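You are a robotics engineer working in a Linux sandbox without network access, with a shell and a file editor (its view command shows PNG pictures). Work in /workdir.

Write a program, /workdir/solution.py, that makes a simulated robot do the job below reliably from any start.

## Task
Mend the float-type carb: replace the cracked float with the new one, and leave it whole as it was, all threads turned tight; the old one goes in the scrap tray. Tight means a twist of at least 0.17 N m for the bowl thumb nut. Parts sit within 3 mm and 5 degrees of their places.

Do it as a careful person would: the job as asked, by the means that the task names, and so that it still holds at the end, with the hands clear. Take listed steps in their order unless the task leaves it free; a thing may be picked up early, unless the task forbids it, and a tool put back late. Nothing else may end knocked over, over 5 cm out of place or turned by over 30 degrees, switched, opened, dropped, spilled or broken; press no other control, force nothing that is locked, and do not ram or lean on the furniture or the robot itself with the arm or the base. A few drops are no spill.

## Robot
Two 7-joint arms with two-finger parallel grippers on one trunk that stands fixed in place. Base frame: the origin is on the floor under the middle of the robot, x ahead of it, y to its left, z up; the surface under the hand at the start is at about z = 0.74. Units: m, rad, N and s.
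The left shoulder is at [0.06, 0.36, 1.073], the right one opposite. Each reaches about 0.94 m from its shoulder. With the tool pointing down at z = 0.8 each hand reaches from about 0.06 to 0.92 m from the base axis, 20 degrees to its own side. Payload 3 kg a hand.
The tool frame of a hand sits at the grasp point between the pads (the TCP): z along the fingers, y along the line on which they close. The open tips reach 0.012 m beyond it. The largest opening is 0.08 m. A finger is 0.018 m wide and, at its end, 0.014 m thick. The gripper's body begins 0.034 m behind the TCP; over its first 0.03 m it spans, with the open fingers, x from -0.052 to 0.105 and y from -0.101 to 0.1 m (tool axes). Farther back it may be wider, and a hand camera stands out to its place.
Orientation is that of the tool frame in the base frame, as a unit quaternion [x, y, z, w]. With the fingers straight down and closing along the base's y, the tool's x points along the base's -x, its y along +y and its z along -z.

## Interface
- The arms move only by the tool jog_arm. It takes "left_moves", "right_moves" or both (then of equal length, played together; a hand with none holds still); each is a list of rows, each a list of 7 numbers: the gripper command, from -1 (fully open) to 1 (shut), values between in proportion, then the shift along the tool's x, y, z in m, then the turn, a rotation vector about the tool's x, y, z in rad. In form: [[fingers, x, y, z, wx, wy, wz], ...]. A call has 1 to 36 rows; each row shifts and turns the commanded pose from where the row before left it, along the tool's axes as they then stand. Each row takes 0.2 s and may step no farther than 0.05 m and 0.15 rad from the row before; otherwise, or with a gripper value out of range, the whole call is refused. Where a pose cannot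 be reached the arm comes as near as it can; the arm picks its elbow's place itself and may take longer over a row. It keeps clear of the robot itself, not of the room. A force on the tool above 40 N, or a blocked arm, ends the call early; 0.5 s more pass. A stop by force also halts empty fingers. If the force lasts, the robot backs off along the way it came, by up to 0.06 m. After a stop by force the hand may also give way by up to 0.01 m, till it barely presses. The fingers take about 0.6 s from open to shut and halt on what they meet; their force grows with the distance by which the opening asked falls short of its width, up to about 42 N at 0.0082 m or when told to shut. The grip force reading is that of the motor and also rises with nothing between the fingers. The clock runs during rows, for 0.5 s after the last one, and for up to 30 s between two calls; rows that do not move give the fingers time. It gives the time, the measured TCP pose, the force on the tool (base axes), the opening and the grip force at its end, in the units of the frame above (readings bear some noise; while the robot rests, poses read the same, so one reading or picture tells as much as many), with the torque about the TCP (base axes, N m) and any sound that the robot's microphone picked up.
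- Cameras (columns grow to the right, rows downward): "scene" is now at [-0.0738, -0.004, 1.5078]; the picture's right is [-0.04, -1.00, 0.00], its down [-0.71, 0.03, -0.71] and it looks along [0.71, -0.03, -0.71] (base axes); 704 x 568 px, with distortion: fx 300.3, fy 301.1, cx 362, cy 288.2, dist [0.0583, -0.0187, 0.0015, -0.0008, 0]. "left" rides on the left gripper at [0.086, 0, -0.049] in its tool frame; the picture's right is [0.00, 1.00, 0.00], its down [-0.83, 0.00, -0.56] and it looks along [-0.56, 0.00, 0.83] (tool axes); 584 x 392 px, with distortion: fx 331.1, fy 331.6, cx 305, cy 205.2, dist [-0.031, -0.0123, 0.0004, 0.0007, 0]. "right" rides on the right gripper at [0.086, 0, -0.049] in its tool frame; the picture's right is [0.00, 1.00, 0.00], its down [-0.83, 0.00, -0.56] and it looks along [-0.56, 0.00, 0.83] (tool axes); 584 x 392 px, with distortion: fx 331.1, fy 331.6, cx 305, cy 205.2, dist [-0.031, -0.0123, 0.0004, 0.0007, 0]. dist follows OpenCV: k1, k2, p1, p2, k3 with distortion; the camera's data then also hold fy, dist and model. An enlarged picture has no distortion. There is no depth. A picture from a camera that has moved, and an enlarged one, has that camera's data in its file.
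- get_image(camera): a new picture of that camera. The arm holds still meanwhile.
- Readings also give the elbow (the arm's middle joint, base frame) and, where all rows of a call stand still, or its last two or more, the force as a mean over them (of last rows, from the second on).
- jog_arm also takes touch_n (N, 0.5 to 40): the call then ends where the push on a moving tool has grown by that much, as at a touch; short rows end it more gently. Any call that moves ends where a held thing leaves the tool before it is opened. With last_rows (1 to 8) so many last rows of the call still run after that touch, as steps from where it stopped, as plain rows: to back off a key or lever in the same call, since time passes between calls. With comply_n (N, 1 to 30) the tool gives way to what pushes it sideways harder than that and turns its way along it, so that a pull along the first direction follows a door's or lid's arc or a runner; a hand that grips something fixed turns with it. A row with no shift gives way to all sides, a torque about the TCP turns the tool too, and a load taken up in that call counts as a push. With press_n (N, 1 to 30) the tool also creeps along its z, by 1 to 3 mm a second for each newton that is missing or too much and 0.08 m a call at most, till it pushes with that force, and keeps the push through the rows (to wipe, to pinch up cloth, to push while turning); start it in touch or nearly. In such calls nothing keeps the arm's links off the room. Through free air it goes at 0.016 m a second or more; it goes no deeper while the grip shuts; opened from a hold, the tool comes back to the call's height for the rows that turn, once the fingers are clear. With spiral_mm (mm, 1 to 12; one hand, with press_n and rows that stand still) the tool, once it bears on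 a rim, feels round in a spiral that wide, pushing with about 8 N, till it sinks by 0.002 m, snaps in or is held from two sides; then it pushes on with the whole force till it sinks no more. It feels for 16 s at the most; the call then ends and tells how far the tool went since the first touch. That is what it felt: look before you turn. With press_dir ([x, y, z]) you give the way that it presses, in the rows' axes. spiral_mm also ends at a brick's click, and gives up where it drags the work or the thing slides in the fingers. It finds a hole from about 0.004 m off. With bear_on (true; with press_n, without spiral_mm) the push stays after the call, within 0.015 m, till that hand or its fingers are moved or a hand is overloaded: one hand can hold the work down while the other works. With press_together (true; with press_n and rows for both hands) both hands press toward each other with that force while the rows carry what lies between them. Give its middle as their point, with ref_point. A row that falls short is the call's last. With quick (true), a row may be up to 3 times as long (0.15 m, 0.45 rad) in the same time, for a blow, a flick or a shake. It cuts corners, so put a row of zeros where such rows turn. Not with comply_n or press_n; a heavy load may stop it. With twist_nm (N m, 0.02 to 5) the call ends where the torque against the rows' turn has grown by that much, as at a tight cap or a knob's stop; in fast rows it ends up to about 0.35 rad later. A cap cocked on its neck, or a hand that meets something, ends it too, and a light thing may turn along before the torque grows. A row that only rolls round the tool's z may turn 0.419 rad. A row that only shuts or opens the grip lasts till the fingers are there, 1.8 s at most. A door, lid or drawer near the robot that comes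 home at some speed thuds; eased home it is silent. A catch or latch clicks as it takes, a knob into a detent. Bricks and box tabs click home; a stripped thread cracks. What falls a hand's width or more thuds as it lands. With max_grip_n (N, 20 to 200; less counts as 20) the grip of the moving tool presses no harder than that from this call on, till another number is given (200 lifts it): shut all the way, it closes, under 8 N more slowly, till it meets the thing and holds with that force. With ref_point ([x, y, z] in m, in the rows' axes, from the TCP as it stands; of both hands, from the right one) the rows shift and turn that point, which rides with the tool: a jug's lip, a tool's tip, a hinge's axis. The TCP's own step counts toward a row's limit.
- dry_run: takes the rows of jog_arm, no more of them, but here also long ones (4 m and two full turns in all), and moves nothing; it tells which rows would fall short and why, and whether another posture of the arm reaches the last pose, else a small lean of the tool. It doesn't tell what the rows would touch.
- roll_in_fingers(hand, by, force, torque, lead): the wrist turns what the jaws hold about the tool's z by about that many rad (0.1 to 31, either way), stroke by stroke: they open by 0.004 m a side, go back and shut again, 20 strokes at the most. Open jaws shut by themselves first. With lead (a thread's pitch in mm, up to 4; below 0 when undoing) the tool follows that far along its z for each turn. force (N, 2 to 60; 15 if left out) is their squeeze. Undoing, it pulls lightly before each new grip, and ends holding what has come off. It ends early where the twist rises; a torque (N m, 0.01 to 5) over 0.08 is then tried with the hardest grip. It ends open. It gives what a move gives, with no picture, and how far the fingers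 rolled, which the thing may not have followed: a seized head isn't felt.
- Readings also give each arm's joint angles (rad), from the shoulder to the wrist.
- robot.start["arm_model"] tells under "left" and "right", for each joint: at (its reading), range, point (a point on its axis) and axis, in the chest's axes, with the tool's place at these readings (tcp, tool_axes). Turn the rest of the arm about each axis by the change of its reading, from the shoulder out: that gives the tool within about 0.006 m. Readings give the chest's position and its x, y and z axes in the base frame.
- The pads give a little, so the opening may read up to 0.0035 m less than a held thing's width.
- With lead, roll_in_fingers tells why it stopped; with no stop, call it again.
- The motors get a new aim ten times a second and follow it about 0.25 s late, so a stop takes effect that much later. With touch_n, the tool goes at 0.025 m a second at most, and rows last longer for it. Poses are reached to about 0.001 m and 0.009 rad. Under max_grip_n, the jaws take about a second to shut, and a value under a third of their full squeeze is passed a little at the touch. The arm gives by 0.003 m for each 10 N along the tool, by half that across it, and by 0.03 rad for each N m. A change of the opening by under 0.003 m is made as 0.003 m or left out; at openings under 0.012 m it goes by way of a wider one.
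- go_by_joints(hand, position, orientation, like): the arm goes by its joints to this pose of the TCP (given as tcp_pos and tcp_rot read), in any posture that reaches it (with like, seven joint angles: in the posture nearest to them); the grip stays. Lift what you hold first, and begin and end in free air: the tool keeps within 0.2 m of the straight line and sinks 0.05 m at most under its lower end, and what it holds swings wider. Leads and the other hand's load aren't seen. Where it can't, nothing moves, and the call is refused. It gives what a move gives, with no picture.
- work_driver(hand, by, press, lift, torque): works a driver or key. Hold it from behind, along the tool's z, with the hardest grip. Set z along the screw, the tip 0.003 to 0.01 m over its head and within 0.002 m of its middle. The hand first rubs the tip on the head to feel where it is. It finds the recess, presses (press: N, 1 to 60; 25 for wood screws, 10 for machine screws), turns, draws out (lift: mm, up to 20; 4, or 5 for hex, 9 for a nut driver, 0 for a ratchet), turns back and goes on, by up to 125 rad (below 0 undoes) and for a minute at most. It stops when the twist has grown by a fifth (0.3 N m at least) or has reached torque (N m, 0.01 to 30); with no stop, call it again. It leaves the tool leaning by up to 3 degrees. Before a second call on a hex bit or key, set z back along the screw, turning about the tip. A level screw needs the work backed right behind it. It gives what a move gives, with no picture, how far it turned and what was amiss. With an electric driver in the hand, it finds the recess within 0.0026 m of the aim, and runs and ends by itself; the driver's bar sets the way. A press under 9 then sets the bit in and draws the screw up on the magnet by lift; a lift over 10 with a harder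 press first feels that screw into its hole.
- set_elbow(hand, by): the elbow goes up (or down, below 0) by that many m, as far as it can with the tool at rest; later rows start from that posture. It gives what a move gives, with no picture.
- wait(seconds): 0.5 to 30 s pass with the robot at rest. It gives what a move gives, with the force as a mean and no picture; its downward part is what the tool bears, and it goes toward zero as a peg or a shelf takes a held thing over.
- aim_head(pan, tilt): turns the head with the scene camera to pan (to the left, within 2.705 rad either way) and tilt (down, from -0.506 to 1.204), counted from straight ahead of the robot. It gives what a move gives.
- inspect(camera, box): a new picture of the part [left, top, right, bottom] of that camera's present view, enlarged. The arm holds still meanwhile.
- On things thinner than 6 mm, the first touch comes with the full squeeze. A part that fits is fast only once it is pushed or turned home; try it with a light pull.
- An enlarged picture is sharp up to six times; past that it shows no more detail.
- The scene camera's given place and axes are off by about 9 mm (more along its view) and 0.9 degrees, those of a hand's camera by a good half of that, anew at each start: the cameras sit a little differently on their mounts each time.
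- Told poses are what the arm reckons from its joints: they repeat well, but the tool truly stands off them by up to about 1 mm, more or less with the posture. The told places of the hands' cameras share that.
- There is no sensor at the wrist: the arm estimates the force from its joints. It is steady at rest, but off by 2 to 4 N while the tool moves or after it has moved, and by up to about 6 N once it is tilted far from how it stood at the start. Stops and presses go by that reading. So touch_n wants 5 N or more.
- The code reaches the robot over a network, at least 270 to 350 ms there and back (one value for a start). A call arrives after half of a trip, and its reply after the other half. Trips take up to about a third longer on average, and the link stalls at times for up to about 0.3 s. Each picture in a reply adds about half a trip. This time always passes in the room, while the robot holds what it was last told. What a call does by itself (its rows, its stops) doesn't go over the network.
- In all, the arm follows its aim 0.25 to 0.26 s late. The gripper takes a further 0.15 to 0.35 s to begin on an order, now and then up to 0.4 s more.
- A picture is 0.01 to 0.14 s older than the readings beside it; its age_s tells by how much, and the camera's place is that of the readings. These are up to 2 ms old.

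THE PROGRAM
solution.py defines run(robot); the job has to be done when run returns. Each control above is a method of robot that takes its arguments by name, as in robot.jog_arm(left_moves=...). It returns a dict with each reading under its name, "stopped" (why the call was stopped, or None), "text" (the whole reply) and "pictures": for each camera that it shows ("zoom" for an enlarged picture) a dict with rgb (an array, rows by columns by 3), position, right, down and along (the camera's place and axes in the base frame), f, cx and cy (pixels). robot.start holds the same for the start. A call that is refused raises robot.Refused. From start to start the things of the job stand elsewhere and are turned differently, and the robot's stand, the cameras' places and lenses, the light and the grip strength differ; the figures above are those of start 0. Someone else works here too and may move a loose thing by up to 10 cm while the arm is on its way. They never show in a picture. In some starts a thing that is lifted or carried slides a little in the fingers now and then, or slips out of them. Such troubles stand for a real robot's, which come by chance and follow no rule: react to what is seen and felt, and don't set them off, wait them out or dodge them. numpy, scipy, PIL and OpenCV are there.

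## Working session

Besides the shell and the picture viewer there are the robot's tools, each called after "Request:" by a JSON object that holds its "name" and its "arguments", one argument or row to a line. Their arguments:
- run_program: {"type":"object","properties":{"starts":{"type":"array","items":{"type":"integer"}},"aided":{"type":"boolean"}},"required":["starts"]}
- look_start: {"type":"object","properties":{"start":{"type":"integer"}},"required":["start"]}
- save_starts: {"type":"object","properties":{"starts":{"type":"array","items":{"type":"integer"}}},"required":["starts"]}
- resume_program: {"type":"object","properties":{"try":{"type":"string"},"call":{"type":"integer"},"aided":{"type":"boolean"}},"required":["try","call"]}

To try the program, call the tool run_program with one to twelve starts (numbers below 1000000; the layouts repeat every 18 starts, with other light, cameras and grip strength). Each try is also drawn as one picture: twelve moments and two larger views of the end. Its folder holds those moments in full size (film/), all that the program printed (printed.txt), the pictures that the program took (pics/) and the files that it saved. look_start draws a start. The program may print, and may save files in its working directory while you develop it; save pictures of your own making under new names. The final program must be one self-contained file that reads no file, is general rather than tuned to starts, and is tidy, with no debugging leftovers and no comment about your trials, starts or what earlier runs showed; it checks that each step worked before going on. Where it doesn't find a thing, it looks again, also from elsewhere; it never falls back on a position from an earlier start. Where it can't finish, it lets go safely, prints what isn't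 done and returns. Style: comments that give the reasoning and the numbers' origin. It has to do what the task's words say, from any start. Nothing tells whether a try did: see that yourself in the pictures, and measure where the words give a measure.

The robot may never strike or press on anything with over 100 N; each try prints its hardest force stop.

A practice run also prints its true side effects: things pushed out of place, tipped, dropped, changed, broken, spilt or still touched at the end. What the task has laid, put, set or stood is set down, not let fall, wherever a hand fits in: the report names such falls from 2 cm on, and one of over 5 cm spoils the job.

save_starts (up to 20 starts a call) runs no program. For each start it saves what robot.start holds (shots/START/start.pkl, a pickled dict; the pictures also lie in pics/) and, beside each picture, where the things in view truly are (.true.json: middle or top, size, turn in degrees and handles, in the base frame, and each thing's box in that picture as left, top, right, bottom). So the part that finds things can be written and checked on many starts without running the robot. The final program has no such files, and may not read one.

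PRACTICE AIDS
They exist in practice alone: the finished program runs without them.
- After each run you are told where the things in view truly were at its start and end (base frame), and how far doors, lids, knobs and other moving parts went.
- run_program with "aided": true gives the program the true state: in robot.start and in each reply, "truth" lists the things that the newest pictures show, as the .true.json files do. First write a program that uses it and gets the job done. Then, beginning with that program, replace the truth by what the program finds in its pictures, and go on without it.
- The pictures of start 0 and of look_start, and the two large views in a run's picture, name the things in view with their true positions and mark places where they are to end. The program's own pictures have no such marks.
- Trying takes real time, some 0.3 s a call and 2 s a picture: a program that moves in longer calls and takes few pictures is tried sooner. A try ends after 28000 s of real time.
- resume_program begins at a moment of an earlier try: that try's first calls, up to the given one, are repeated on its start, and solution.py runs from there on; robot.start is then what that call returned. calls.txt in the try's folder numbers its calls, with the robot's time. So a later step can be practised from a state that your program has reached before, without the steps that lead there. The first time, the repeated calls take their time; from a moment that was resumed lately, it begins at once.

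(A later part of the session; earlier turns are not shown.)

View /workdir/pics/m0.png

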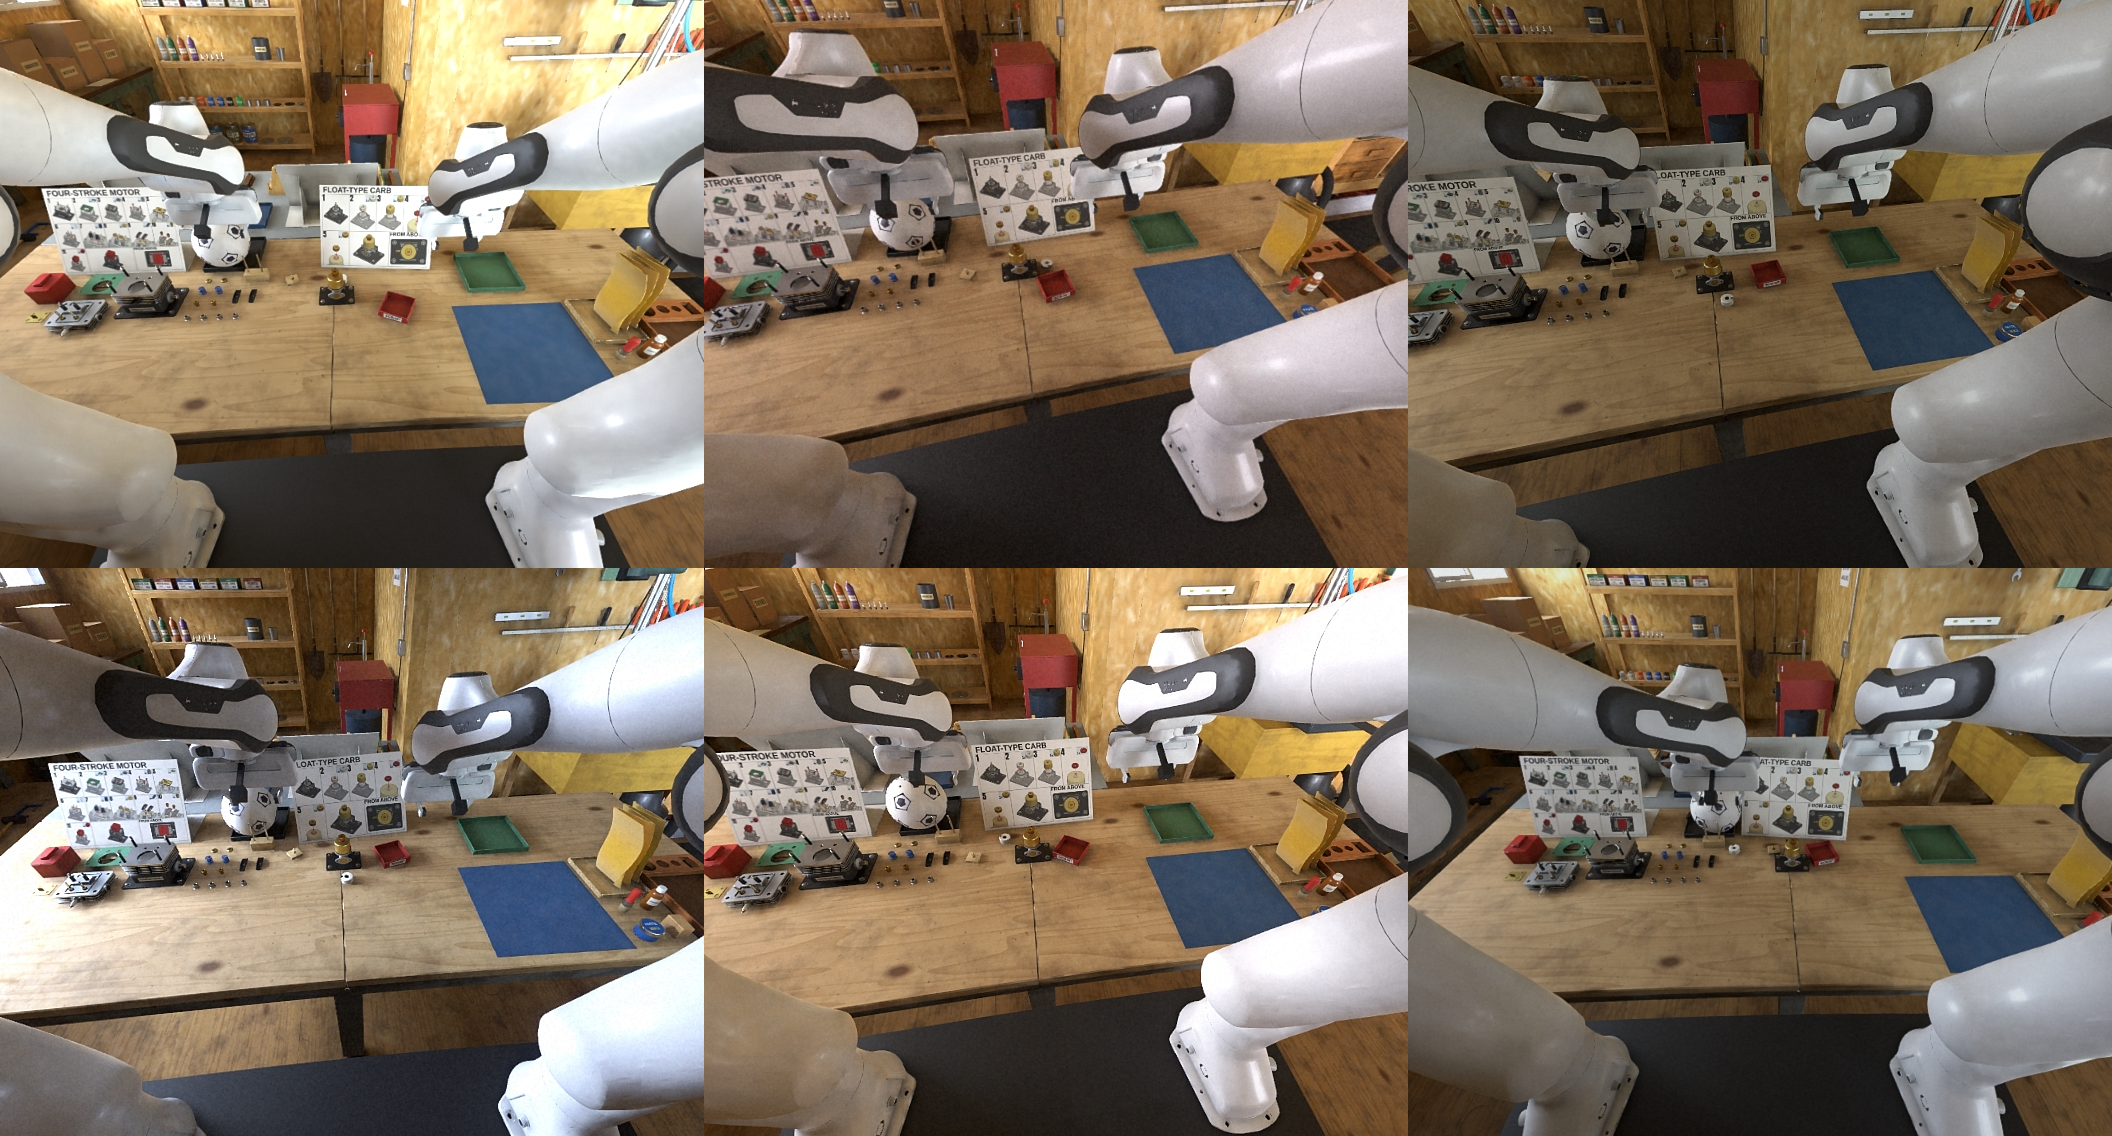

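View /workdir/pics/m1.png

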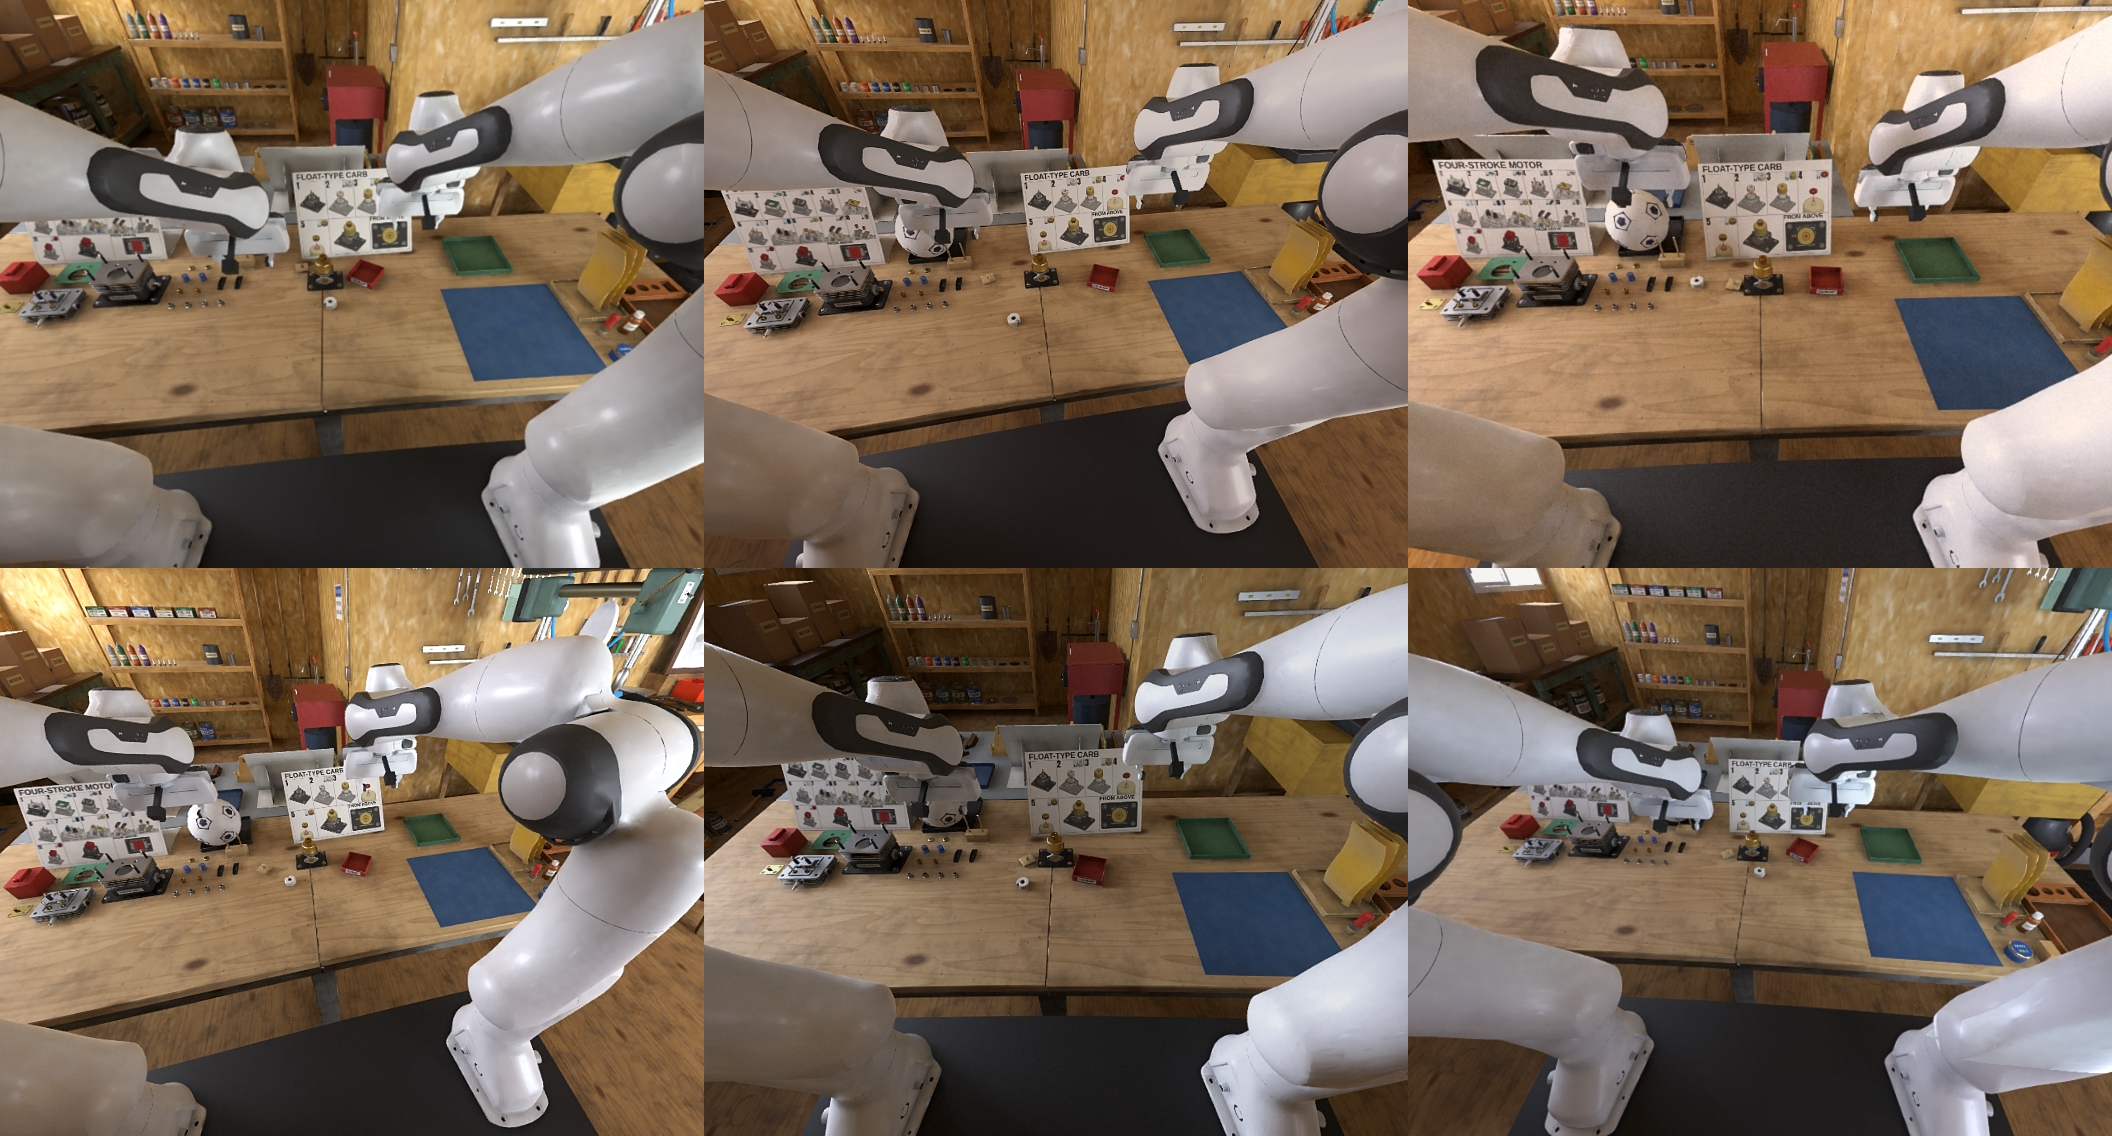

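View /workdir/pics/m2.png

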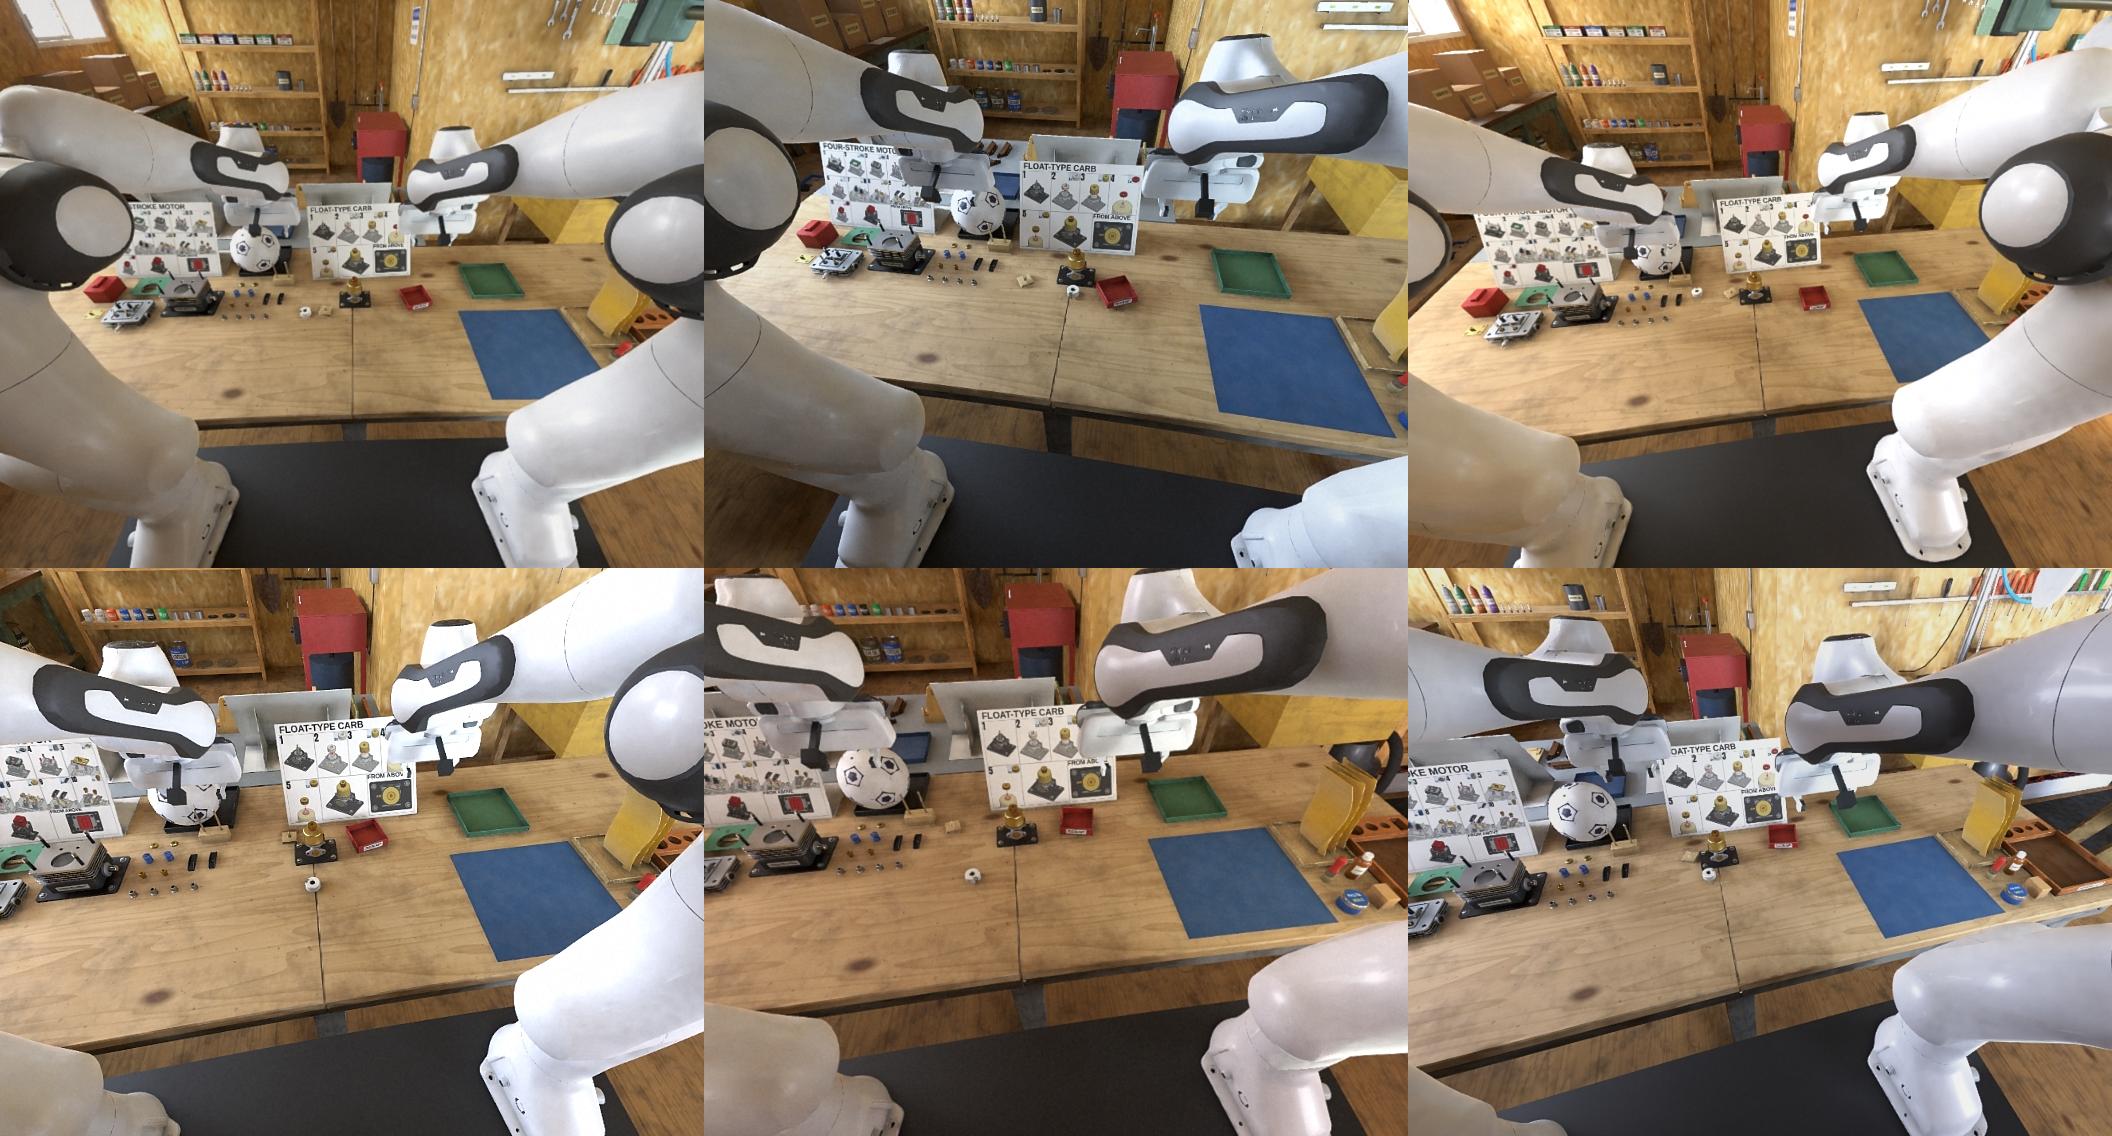

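```bash
cd /workdir; python3 -c "
import json
for s in range(18):
    seen={}
    for c in ['scene','left','right']:
        for t in json.load(open(f'shots/{s}/pics/000_{c}.true.json'))['things']:
            if 'centre' in t: seen.setdefault(t['name'],t)
    for n in ['washer peg','carburetor leaflet','soccer ball','push rod stand']:
        if n in seen: print(s,seen[n])
    for c in ['scene','left']:
        j=json.load(open(f'shots/{s}/pics/000_{c}.json')); print('   ',c,j['f'],j['cx'],j['cy'],j['dist'],j['position'])
"
cat > solution.py <<'EOF'
import numpy as np
from scipy.spatial.transform import Rotation as Rot
def run(robot):
    st=robot.start
    print(st.get('truth'))
    r=robot.inspect(camera='scene',box=[315,180,440,280])
    print(r['text'])
    print({k:(v if k!='rgb' else v.shape) for k,v in r['pictures']['zoom'].items()})
    r=robot.inspect(camera='scene',box=[275,250,375,320])
    def move(hand,p,R,g=-1,cur=[None]):
        s=robot.wait(seconds=0.5)
        p0=np.array(s[hand+'_tcp_pos']); R0=Rot.from_quat(s[hand+'_tcp_rot'])
        rv=(R0.inv()*R).as_rotvec()
        n=int(max(np.linalg.norm(p-p0)/0.04,np.linalg.norm(rv)/0.12))+1
        rows=[]
        for i in range(n):
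            Ri=R0*Rot.from_rotvec(rv*i/n)
            rows.append([g]+list(Ri.inv().apply((p-p0)/n))+list(rv/n))
        r=robot.jog_arm(**{hand+'_moves':rows})
        print(r['text'], list(r['pictures']))
        return r
    D=Rot.from_quat([0,1,0,0])
    move('left',np.array([0.5,0.4,1.1]),D)
    move('right',np.array([0.66,0.05,0.95]),D)
    r=robot.get_image(camera='right')
    print(r['text'])
    move('right',np.array([0.67,0.05,0.89]),D)
    r=robot.get_image(camera='right')
    r=robot.inspect(camera='right',box=[205,130,405,330])
    print({k:(v if k!='rgb' else v.shape) for k,v in r['pictures']['zoom'].items()})
    move('right',np.array([0.6,0.05,0.95]),D)
    move('right',np.array([0.6,0.05,0.88]),Rot.from_rotvec([0,-0.6,0])*D)
    r=robot.get_image(camera='right')
    r=robot.inspect(camera='right',box=[205,50,405,250])
    move('right',np.array([0.62,0.0,1.0]),Rot.from_rotvec([0,-0.4,0])*D)
    r=robot.get_image(camera='right')
    r=robot.inspect(camera='right',box=[100,50,500,350])
    print(r.get('truth'))
EOF
```

```text
0 {'name': 'push rod stand', 'centre': [0.775, 0.345, 0.758], 'size': [0.08, 0.036, 0.036], 'yaw': -90.0, 'tilt': 0, 'foot_top_z': [0.74, 0.776], 'box': [243, 268, 269, 283]}
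    scene 300.3 362.0 288.2 [0.0583, -0.0187, 0.0015, -0.0008, 0] [-0.0738, -0.004, 1.5078]
    left 331.1 305.0 205.2 [-0.031, -0.0123, 0.0004, 0.0007, 0] [0.5001, 0.3113, 1.1167]
1 {'name': 'washer peg', 'centre': [0.681, 0.177, 0.754], 'size': [0.044, 0.044, 0.029], 'yaw': -116.0, 'tilt': 0, 'foot_top_z': [0.74, 0.769], 'box': [255, 268, 273, 281]}
    scene 297.5 362.0 288.2 [0.0583, -0.0187, 0.0015, -0.0008, 0] [-0.0797, -0.0167, 1.5014]
    left 331.1 305.0 205.2 [-0.031, -0.0123, 0.0004, 0.0007, 0] [0.4256, 0.1995, 1.1691]
2 {'name': 'washer peg', 'centre': [0.789, 0.117, 0.754], 'size': [0.044, 0.044, 0.029], 'yaw': -74.0, 'tilt': 0, 'foot_top_z': [0.74, 0.769], 'box': [263, 266, 280, 279]}
2 {'name': 'push rod stand', 'centre': [0.825, 0.295, 0.758], 'size': [0.08, 0.036, 0.036], 'yaw': -90.0, 'tilt': 0, 'foot_top_z': [0.74, 0.776], 'box': [202, 260, 231, 277]}
    scene 322.5 362.0 288.2 [0.0583, -0.0187, 0.0015, -0.0008, 0] [-0.076, -0.0175, 1.5069]
    left 331.1 305.0 205.2 [-0.031, -0.0123, 0.0004, 0.0007, 0] [0.5461, 0.1892, 1.1155]
    scene 315.1 362.0 288.2 [0.0583, -0.0187, 0.0015, -0.0008, 0] [-0.0711, -0.0068, 1.5129]
    left 331.1 305.0 205.2 [-0.031, -0.0123, 0.0004, 0.0007, 0] [0.4804, 0.1805, 1.1788]
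4 {'name': 'washer peg', 'centre': [0.671, 0.202, 0.754], 'size': [0.044, 0.044, 0.029], 'yaw': -106.0, 'tilt': 0, 'foot_top_z': [0.74, 0.769], 'box': [261, 283, 278, 295]}
4 {'name': 'soccer ball', 'centre': [0.882, 0.392, 0.842], 'size': [0.196, 0.196, 0.196], 'yaw': -97.0, 'tilt': 24, 'foot_top_z': [0.701, 0.983], 'box': [180, 207, 243, 261]}
4 {'name': 'push rod stand', 'centre': [0.775, 0.295, 0.758], 'size': [0.08, 0.036, 0.036], 'yaw': -90.0, 'tilt': 0, 'foot_top_z': [0.74, 0.776], 'box': [231, 261, 258, 276]}
    scene 297.6 362.0 288.2 [0.0583, -0.0187, 0.0015, -0.0008, 0] [-0.0762, -0.0113, 1.5051]
    left 331.1 305.0 205.2 [-0.031, -0.0123, 0.0004, 0.0007, 0] [0.5443, 0.2285, 1.1236]
5 {'name': 'washer peg', 'centre': [0.739, -0.036, 0.754], 'size': [0.044, 0.044, 0.029], 'yaw': -85.0, 'tilt': 0, 'foot_top_z': [0.74, 0.769], 'box': [360, 277, 372, 287]}
5 {'name': 'push rod stand', 'centre': [0.775, 0.195, 0.758], 'size': [0.08, 0.036, 0.036], 'yaw': -90.0, 'tilt': 0, 'foot_top_z': [0.74, 0.776], 'box': [294, 267, 317, 280]}
    scene 289.9 362.0 288.2 [0.0583, -0.0187, 0.0015, -0.0008, 0] [-0.0733, -0.0017, 1.5085]
    left 331.1 305.0 205.2 [-0.031, -0.0123, 0.0004, 0.0007, 0] [0.458, 0.1073, 1.1477]
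6 {'name': 'washer peg', 'centre': [0.79, 0.133, 0.754], 'size': [0.044, 0.044, 0.029], 'yaw': -84.0, 'tilt': 0, 'foot_top_z': [0.74, 0.769], 'box': [295, 263, 309, 274]}
6 {'name': 'carburetor leaflet', 'centre': [0.948, -0.07, 0.873], 'size': [0.42, 0.193, 0.265], 'yaw': -87.0, 'tilt': 0, 'foot_top_z': [0.74, 1.005], 'box': [292, 168, 412, 260]}
    scene 311.9 362.0 288.2 [0.0583, -0.0187, 0.0015, -0.0008, 0] [-0.074, -0.0077, 1.5081]
    left 331.1 305.0 205.2 [-0.031, -0.0123, 0.0004, 0.0007, 0] [0.408, 0.2055, 1.0789]
7 {'name': 'washer peg', 'centre': [0.691, 0.141, 0.754], 'size': [0.044, 0.044, 0.029], 'yaw': -74.0, 'tilt': 0, 'foot_top_z': [0.74, 0.769], 'box': [277, 273, 292, 286]}
7 {'name': 'push rod stand', 'centre': [0.775, 0.245, 0.758], 'size': [0.08, 0.036, 0.036], 'yaw': -90.0, 'tilt': 0, 'foot_top_z': [0.74, 0.776], 'box': [243, 256, 268, 271]}
    scene 286.3 362.0 288.2 [0.0583, -0.0187, 0.0015, -0.0008, 0] [-0.0769, -0.0125, 1.5044]
    left 331.1 305.0 205.2 [-0.031, -0.0123, 0.0004, 0.0007, 0] [0.4668, 0.1667, 1.0946]
8 {'name': 'washer peg', 'centre': [0.669, 0.091, 0.754], 'size': [0.044, 0.044, 0.029], 'yaw': -103.0, 'tilt': 0, 'foot_top_z': [0.74, 0.769], 'box': [318, 279, 335, 292]}
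8 {'name': 'push rod stand', 'centre': [0.775, 0.295, 0.758], 'size': [0.08, 0.036, 0.036], 'yaw': -90.0, 'tilt': 0, 'foot_top_z': [0.74, 0.776], 'box': [250, 253, 279, 269]}
    scene 335.7 362.0 288.2 [0.0583, -0.0187, 0.0015, -0.0008, 0] [-0.0745, -0.0039, 1.5067]
    left 331.1 305.0 205.2 [-0.031, -0.0123, 0.0004, 0.0007, 0] [0.4734, 0.2432, 1.1594]
9 {'name': 'washer peg', 'centre': [0.754, 0.186, 0.754], 'size': [0.044, 0.044, 0.029], 'yaw': -127.0, 'tilt': 0, 'foot_top_z': [0.74, 0.769], 'box': [256, 296, 272, 307]}
    scene 272.8 362.0 288.2 [0.0583, -0.0187, 0.0015, -0.0008, 0] [-0.0741, -0.021, 1.5113]
    left 331.1 305.0 205.2 [-0.031, -0.0123, 0.0004, 0.0007, 0] [0.5275, 0.3059, 1.1562]
10 {'name': 'washer peg', 'centre': [0.656, 0.148, 0.754], 'size': [0.044, 0.044, 0.029], 'yaw': -58.0, 'tilt': 0, 'foot_top_z': [0.74, 0.769], 'box': [315, 286, 332, 299]}
    scene 297.1 362.0 288.2 [0.0583, -0.0187, 0.0015, -0.0008, 0] [-0.0744, 0.0003, 1.5067]
    left 331.1 305.0 205.2 [-0.031, -0.0123, 0.0004, 0.0007, 0] [0.4475, 0.3097, 1.102]
11 {'name': 'washer peg', 'centre': [0.705, 0.2, 0.754], 'size': [0.044, 0.044, 0.029], 'yaw': -59.0, 'tilt': 0, 'foot_top_z': [0.74, 0.769], 'box': [313, 281, 327, 292]}
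    scene 275.6 362.0 288.2 [0.0583, -0.0187, 0.0015, -0.0008, 0] [-0.0726, 0.004, 1.5089]
    left 331.1 305.0 205.2 [-0.031, -0.0123, 0.0004, 0.0007, 0] [0.4175, 0.2774, 1.0957]
12 {'name': 'washer peg', 'centre': [0.611, 0.111, 0.754], 'size': [0.044, 0.044, 0.029], 'yaw': -102.0, 'tilt': 0, 'foot_top_z': [0.74, 0.769], 'box': [318, 305, 333, 317]}
12 {'name': 'push rod stand', 'centre': [0.775, 0.295, 0.758], 'size': [0.08, 0.036, 0.036], 'yaw': -90.0, 'tilt': 0, 'foot_top_z': [0.74, 0.776], 'box': [272, 274, 295, 287]}
    scene 272.0 362.0 288.2 [0.0583, -0.0187, 0.0015, -0.0008, 0] [-0.0728, -0.0023, 1.5093]
    left 331.1 305.0 205.2 [-0.031, -0.0123, 0.0004, 0.0007, 0] [0.5557, 0.2554, 1.1176]
13 {'name': 'washer peg', 'centre': [0.673, 0.265, 0.754], 'size': [0.044, 0.044, 0.029], 'yaw': -54.0, 'tilt': 0, 'foot_top_z': [0.74, 0.769], 'box': [313, 274, 330, 288]}
    scene 326.4 362.0 288.2 [0.0583, -0.0187, 0.0015, -0.0008, 0] [-0.0752, 0.013, 1.5071]
    left 331.1 305.0 205.2 [-0.031, -0.0123, 0.0004, 0.0007, 0] [0.4893, 0.3778, 1.1456]
14 {'name': 'push rod stand', 'centre': [0.775, 0.245, 0.758], 'size': [0.08, 0.036, 0.036], 'yaw': -90.0, 'tilt': 0, 'foot_top_z': [0.74, 0.776], 'box': [261, 274, 284, 288]}
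    scene 270.8 362.0 288.2 [0.0583, -0.0187, 0.0015, -0.0008, 0] [-0.0742, -0.0114, 1.5083]
    left 331.1 305.0 205.2 [-0.031, -0.0123, 0.0004, 0.0007, 0] [0.5121, 0.2571, 1.0814]
15 {'name': 'washer peg', 'centre': [0.741, 0.075, 0.754], 'size': [0.044, 0.044, 0.029], 'yaw': -91.0, 'tilt': 0, 'foot_top_z': [0.74, 0.769], 'box': [282, 263, 297, 276]}
15 {'name': 'push rod stand', 'centre': [0.775, 0.295, 0.758], 'size': [0.08, 0.036, 0.036], 'yaw': -90.0, 'tilt': 0, 'foot_top_z': [0.74, 0.776], 'box': [198, 257, 231, 276]}
    scene 352.3 362.0 288.2 [0.0583, -0.0187, 0.0015, -0.0008, 0] [-0.0762, -0.0137, 1.5057]
    left 331.1 305.0 205.2 [-0.031, -0.0123, 0.0004, 0.0007, 0] [0.5064, 0.2285, 1.0854]
    scene 352.4 362.0 288.2 [0.0583, -0.0187, 0.0015, -0.0008, 0] [-0.077, -0.0123, 1.504]
    left 331.1 305.0 205.2 [-0.031, -0.0123, 0.0004, 0.0007, 0] [0.4971, 0.3386, 1.1537]
17 {'name': 'washer peg', 'centre': [0.743, 0.042, 0.754], 'size': [0.044, 0.044, 0.029], 'yaw': -116.0, 'tilt': 0, 'foot_top_z': [0.74, 0.769], 'box': [274, 283, 291, 295]}
17 {'name': 'push rod stand', 'centre': [0.825, 0.245, 0.758], 'size': [0.08, 0.036, 0.036], 'yaw': -90.0, 'tilt': 0, 'foot_top_z': [0.74, 0.776], 'box': [203, 271, 232, 289]}
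    scene 325.1 362.0 288.2 [0.0583, -0.0187, 0.0015, -0.0008, 0] [-0.0758, -0.0228, 1.5092]
    left 331.1 305.0 205.2 [-0.031, -0.0123, 0.0004, 0.0007, 0] [0.563, 0.1198, 1.1657]
```

Request:
{"name": "run_program", "arguments": {
  "starts": [0],
  "aided": true
}}

```text
start 0: the program ran to its end; ended at 23 s after 21 calls; force stops 0; side effects: none; picture: runs/002_start0/film.png
truly, at the start (base frame, m): new float middle [0.747, 0.033, 0.749], turned 102.0 degrees; float bowl middle [0.67, 0.05, 0.817], turned -90.0 degrees; fiber washer middle [0.67, 0.05, 0.838], turned -90.0 degrees; bowl thumb nut middle [0.67, 0.05, 0.847], turned -90.0 degrees; scrap tray top [0.594, -0.153, 0.744], turned -114.0 degrees; scrap tray middle [0.594, -0.153, 0.754], turned -114.0 degrees; push rod middle [0.773, 0.321, 0.801], turned -90.0 degrees; head nut middle [0.59, 0.38, 0.748], turned -90.0 degrees; push rod middle [0.774, 0.371, 0.801], turned -90.0 degrees; rocker arm middle [0.685, 0.345, 0.746], turned -90.0 degrees; head nut middle [0.59, 0.43, 0.748], turned -90.0 degrees; rocker arm middle [0.685, 0.4, 0.746], turned -90.0 degrees; rocker nut middle [0.65, 0.465, 0.749], turned -90.0 degrees; head nut middle [0.59, 0.48, 0.748], turned -90.0 degrees; push rod stand middle [0.775, 0.345, 0.758], turned -90.0 degrees; blue valve spring middle [0.71, 0.465, 0.752], turned -90.0 degrees
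truly, at the end (base frame, m): new float middle [0.747, 0.033, 0.749], turned 102.0 degrees; float bowl middle [0.67, 0.05, 0.817], turned -90.0 degrees; fiber washer middle [0.67, 0.05, 0.838], turned -90.0 degrees; bowl thumb nut middle [0.67, 0.05, 0.847], turned -90.0 degrees; scrap tray top [0.594, -0.153, 0.744], turned -114.0 degrees; scrap tray middle [0.594, -0.153, 0.754], turned -114.0 degrees; carburetor leaflet middle [0.906, -0.105, 0.873], turned -95.0 degrees; washer peg middle [0.756, 0.215, 0.754], turned -69.0 degrees; head nut middle [0.59, 0.38, 0.748], turned -90.0 degrees; head nut middle [0.59, 0.43, 0.748], turned -90.0 degrees; head nut middle [0.59, 0.48, 0.748], turned -90.0 degrees; rocker nut middle [0.65, 0.465, 0.749], turned -90.0 degrees; head nut middle [0.59, 0.53, 0.748], turned -90.0 degrees; rocker nut middle [0.65, 0.52, 0.749], turned -90.0 degrees; rocker arm middle [0.685, 0.4, 0.746], turned -90.0 degrees; rocker arm middle [0.685, 0.345, 0.746], turned -90.0 degrees
295, 0.016, 1.967, -0.412, 0.583, 0.901]
right_elbow: [0.2021, -0.2649, 1.351]
right joints allow a turn about the tool's z of: [1.222, -4.712]
chest position: [-0.0001, -0.0001, 1.0731]
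chest axes: [[1.0, -0.0001, 0.0], [0.0001, 1.0, 0.0], [0.0, 0.0, 1.0]]
head pan, tilt: [-0.044, 0.787] []
[{'name': 'new float', 'centre': [0.747, 0.033, 0.749], 'size': [0.04, 0.039, 0.019], 'yaw': 102.0, 'tilt': 0, 'foot_top_z': [0.74, 0.759]}, {'name': 'float bowl', 'centre': [0.67, 0.05, 0.817], 'size': [0.054, 0.053, 0.038], 'yaw': -90.0, 'tilt': 0, 'foot_top_z': [0.798, 0.836]}, {'name': 'fiber washer', 'centre': [0.67, 0.05, 0.838], 'size': [0.02, 0.02, 0.004], 'yaw': -90.0, 'tilt': 0, 'foot_top_z': [0.836, 0.84]}, {'name': 'bowl thumb nut', 'centre': [0.67, 0.05, 0.847], 'size': [0.024, 0.024, 0.014], 'yaw': -90.0, 'tilt': 0, 'foot_top_z': [0.84, 0.854]}, {'name': 'scrap tray', 'top': [0.594, -0.153, 0.744], 'size': [0.092, 0.092], 'yaw': -114.0}, {'name': 'scrap tray', 'centre': [0.594, -0.153, 0.754], 'size': [0.1, 0.1, 0.028], 'yaw': -114.0, 'tilt': 0, 'foot_top_z': [0.74, 0.768]}, {'name': 'carburetor leaflet', 'centre': [0.906, -0.105, 0.873], 'size': [0.42, 0.193, 0.265], 'yaw': -95.0, 'tilt': 0, 'foot_top_z': [0.74, 1.005]}, {'name': 'washer peg', 'centre': [0.756, 0.215, 0.754], 'size': [0.044, 0.044, 0.029], 'yaw': -69.0, 'tilt': 0, 'foot_top_z': [0.74, 0.769]}, {'name': 'head nut', 'centre': [0.59, 0.38, 0.748], 'size': [0.017, 0.017, 0.016], 'yaw': -90.0, 'tilt': 0, 'foot_top_z': [0.74, 0.756]}, {'name': 'head nut', 'centre': [0.59, 0.43, 0.748], 'size': [0.017, 0.017, 0.016], 'yaw': -90.0, 'tilt': 0, 'foot_top_z': [0.74, 0.756]}, {'name': 'head nut', 'centre': [0.59, 0.48, 0.748], 'size': [0.017, 0.017, 0.016], 'yaw': -90.0, 'tilt': 0, 'foot_top_z': [0.74, 0.756]}, {'name': 'rocker nut', 'centre': [0.65, 0.465, 0.749], 'size': [0.013, 0.015, 0.019], 'yaw': -90.0, 'tilt': 0, 'foot_top_z': [0.74, 0.759]}, {'name': 'head nut', 'centre': [0.59, 0.53, 0.748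], 'size': [0.017, 0.017, 0.016], 'yaw': -90.0, 'tilt': 0, 'foot_top_z': [0.74, 0.756]}, {'name': 'rocker nut', 'centre': [0.65, 0.52, 0.749], 'size': [0.013, 0.015, 0.019], 'yaw': -90.0, 'tilt': 0, 'foot_top_z': [0.74, 0.759]}, {'name': 'rocker arm', 'centre': [0.685, 0.4, 0.746], 'size': [0.017, 0.064, 0.012], 'yaw': -90.0, 'tilt': 0, 'foot_top_z': [0.74, 0.752]}, {'name': 'rocker arm', 'centre': [0.685, 0.345, 0.746], 'size': [0.017, 0.064, 0.012], 'yaw': -90.0, 'tilt': 0, 'foot_top_z': [0.74, 0.752]}]
```

```bash
cd /workdir/runs/002_start0; ls -R; cat calls.txt; head -c 5000 printed.txt | cut -c1-400
```

```text
.:
calls.txt
film
film.png
pics
printed.txt
solution.py

./film:
00_0s.png
01_0s.png
02_5s.png
03_5s.png
04_11s.png
05_11s.png
06_16s.png
07_16s.png
08_22s.png
09_22s.png
10_23s.png
11_23s.png

./pics:
000_left.json
000_left.png
000_right.json
000_right.png
000_scene.json
000_scene.png
001_zoom.json
001_zoom.png
002_zoom.json
002_zoom.png
008_right.json
008_right.png
012_right.json
012_right.png
013_zoom.json
013_zoom.png
019_right.json
019_right.png
020_zoom.json
020_zoom.png
024_right.json
024_right.png
025_zoom.json
025_zoom.png
1 0.2 s inspect
2 0.7 s inspect
3 2.1 s wait
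4 3.7 s jog_arm
5 5.0 s wait
6 7.7 s jog_arm
7 8.0 s get_image
8 9.4 s wait
9 10.7 s jog_arm
10 10.9 s get_image
11 11.4 s inspect
12 12.9 s wait
13 14.4 s jog_arm
14 15.7 s wait
15 17.8 s jog_arm
16 18.1 s get_image
17 18.5 s inspect
18 20.0 s wait
19 21.7 s jog_arm
20 22.0 s get_image
21 22.4 s inspect
[{'name': 'new float', 'centre': [0.747, 0.033, 0.749], 'size': [0.04, 0.039, 0.019], 'yaw': 102.0, 'tilt': 0, 'foot_top_z': [0.74, 0.759]}, {'name': 'float bowl', 'centre': [0.67, 0.05, 0.817], 'size': [0.054, 0.053, 0.038], 'yaw': -90.0, 'tilt': 0, 'foot_top_z': [0.798, 0.836]}, {'name': 'fiber washer', 'centre': [0.67, 0.05, 0.838], 'size': [0.02, 0.02, 0.004], 'yaw': -90.0, 'tilt': 0, 'foot_to
5.65 times; it has an f, cx and cy of its own
{'position': array([-0.0738, -0.004 ,  1.5078]), 'right': array([-0.0444, -0.999 ,  0.    ]), 'down': array([-0.7073,  0.0314, -0.7062]), 'along': array([ 0.7055, -0.0314, -0.708 ]), 'f': 1695.6, 'cx': 265.0, 'cy': 610.7, 'age_s': 0.02, 'rgb': (570, 704, 3)}
t: 3.7
left_tcp_pos: [0.5, 0.4004, 1.1005]
left_tcp_rot: [0.001, 1.0, -0.001, 0.001]
left_wrist_force: [-0.8, -1.3, -0.2]
left_torque: [0.13, -0.01, -0.03]
left_gripper_width: 0.08
left_gripper_force: 0.1
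left_joint angles: [-0.007, -0.346, -0.079, 2.36, -0.028, 1.122, -0.07]
left_elbow: [0.0301, 0.366, 1.398]
right_tcp_pos: [0.5586, -0.2759, 1.0318]
right_tcp_rot: [0.0, 1.0, 0.0, 0.0]
right_wrist_force: [1.0, -0.1, 0.2]
right_torque: [0.09, 0.11, 0.0]
right_gripper_width: 0.08
right_gripper_force: 0.0
right_joint angles: [0.087, -0.08, 0.079, 2.271, 0.007, 0.951, 0.162]
right_elbow: [0.1161, -0.3491, 1.395]
left joints allow a turn about the tool's z of: [4.363, -2.269]
chest position: [0.0001, -0.0001, 1.0731]
chest axes: [[1.0, 0.0, -0.0002], [0.0, 1.0, 0.0001], [0.0002, -0.0001, 1.0]]
head pan, tilt: [-0.044, 0.787] []
t: 7.7
left_tcp_pos: [0.5001, 0.3996, 1.1004]
left_tcp_rot: [0.0, 1.0, 0.001, 0.0]
left_wrist_force: [0.0, -1.9, -0.4]
left_torque: [0.14, 0.11, 0.04]
left_gripper_width: 0.08
left_gripper_force: 0.1
left_joint angles: [-0.005, -0.342, -0.077, 2.358, -0.03, 1.126, -0.066]
left_elbow: [0.031, 0.3659, 1.3981]
right_tcp_pos: [0.6603, 0.0501, 0.9492]
right_tcp_rot: [0.001, 1.0, -0.002, 0.0]
right_wrist_force: [1.0, -0.5, -0.1]
right_torque: [-0.08, 0.18, 0.13]
right_gripper_width: 0.08
right_gripper_force: 0.0
right_joint angles: [0.443, 0.691, 0.209, 1.386, -0.154, 1.084, 0.681]
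right_elbow: [0.2909, -0.231, 1.265]
right joints allow a turn about the tool's z of: [1.571, -4.712]
chest position: [-0.0002, -0.0002, 1.0731]
chest axes: [[1.0, 0.0, 0.0001], [0.0, 1.0, 0.0002], [-0.0001, -0.0002, 1.0]]
head pan, tilt: [-0.044, 0.787] []
taken
t: 10.7
left_tcp_pos: [0.5, 0.3996, 1.1004]
left_tcp_rot: [0.0, 1.0, 0.0, 0.0]
left_wrist_force: [-0.7, -2.8, -0.5]
left_torque: [0.29, -0.02, 0.03]
left_gripper_width: 0.08
left_gripper_force: 0.0
left_joint angles: [-0.005, -0.342, -0.077, 2.358, -0.03, 1.126, -0.066]
left_elbow: [0.031, 0.3659, 1.3981]
right_tcp_pos: [0.6702, 0.05, 0.8908]
right_tcp_rot: [0.001, 1.0, -0.001, -0.001]
right_wrist_force: [1.8, -1.6, 0.7]
right_torque: [0.17, 0.5, 0.05]
right_gripper_width: 0.08
right_gripper_force: 0.0
right_joint angles: [0.449, 0.792, 0.195, 1.367, -0.164, 1.002, 0.677]
right_elbow: [0.3072, -0.2239, 1.237]
right joints allow a turn about the tool's z of: [1.571, -4.712]
chest position: [-0.0003, -0.0001, 1.0731]
chest axes: [[1.0, 0.0, 0.0002], [0.0, 1.0, 0.0001], [-0.0002, -0.0001, 1.0]]
```

View /workdir/runs/002_start0/pics/001_zoom.png

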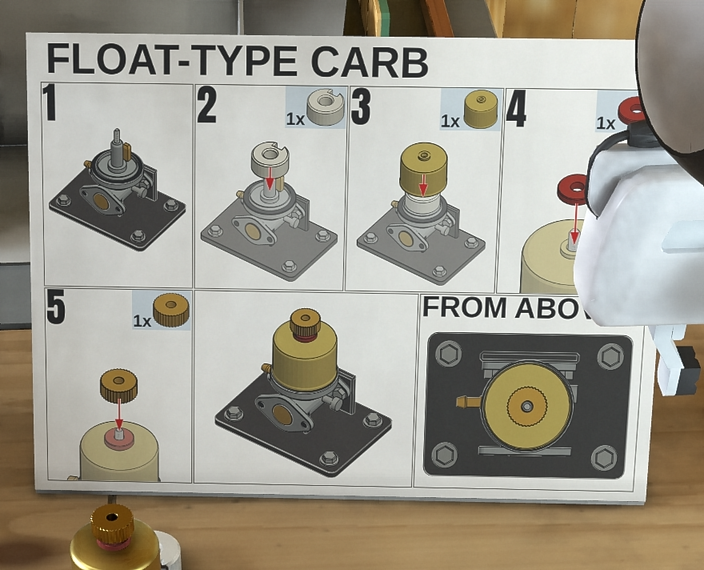

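View /workdir/runs/002_start0/pics/002_zoom.png

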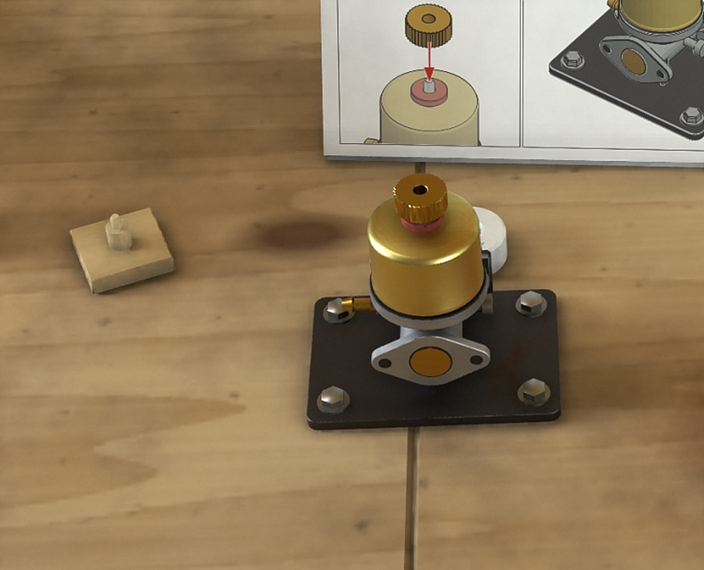

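```bash
cd /workdir; cat > mont.py <<'EOF'
import sys
from PIL import Image, ImageDraw
def mont(files,out,cols=3,w=584):
    ims=[Image.open(f).convert('RGB') for f in files]
    ims=[i.resize((w,int(i.height*w/i.width))) for i in ims]
    h=max(i.height for i in ims)
    rows=(len(ims)+cols-1)//cols
    W=Image.new('RGB',(w*cols,h*rows))
    for k,i in enumerate(ims):
        ImageDraw.Draw(i).text((3,3),'/'.join(files[k].split('/')[-3:]),fill=(255,0,255))
        W.paste(i,((k%cols)*w,(k//cols)*h))
    W.save(out)
if __name__=='__main__':
    mont(sys.argv[4:],sys.argv[1],int(sys.argv[2]),int(sys.argv[3]))
EOF
cd runs/002_start0/pics; python3 /workdir/mont.py /workdir/pics/a.png 3 584 008_right.png 012_right.png 019_right.png 013_zoom.png 020_zoom.png 025_zoom.png; cat 013_zoom.json; python3 -c "
from PIL import Image; print(Image.open('013_zoom.png').size)"
```

```text
{"position": [0.584, 0.05, 0.9396], "right": [0.002, 1.0, -0.0024], "down": [0.8285, -0.0003, 0.5599], "along": [0.5599, -0.0031, -0.8285], "f": 644.6, "cx": 292.1, "cy": 146.9, "age_s": 0.022}(584, 391)
```

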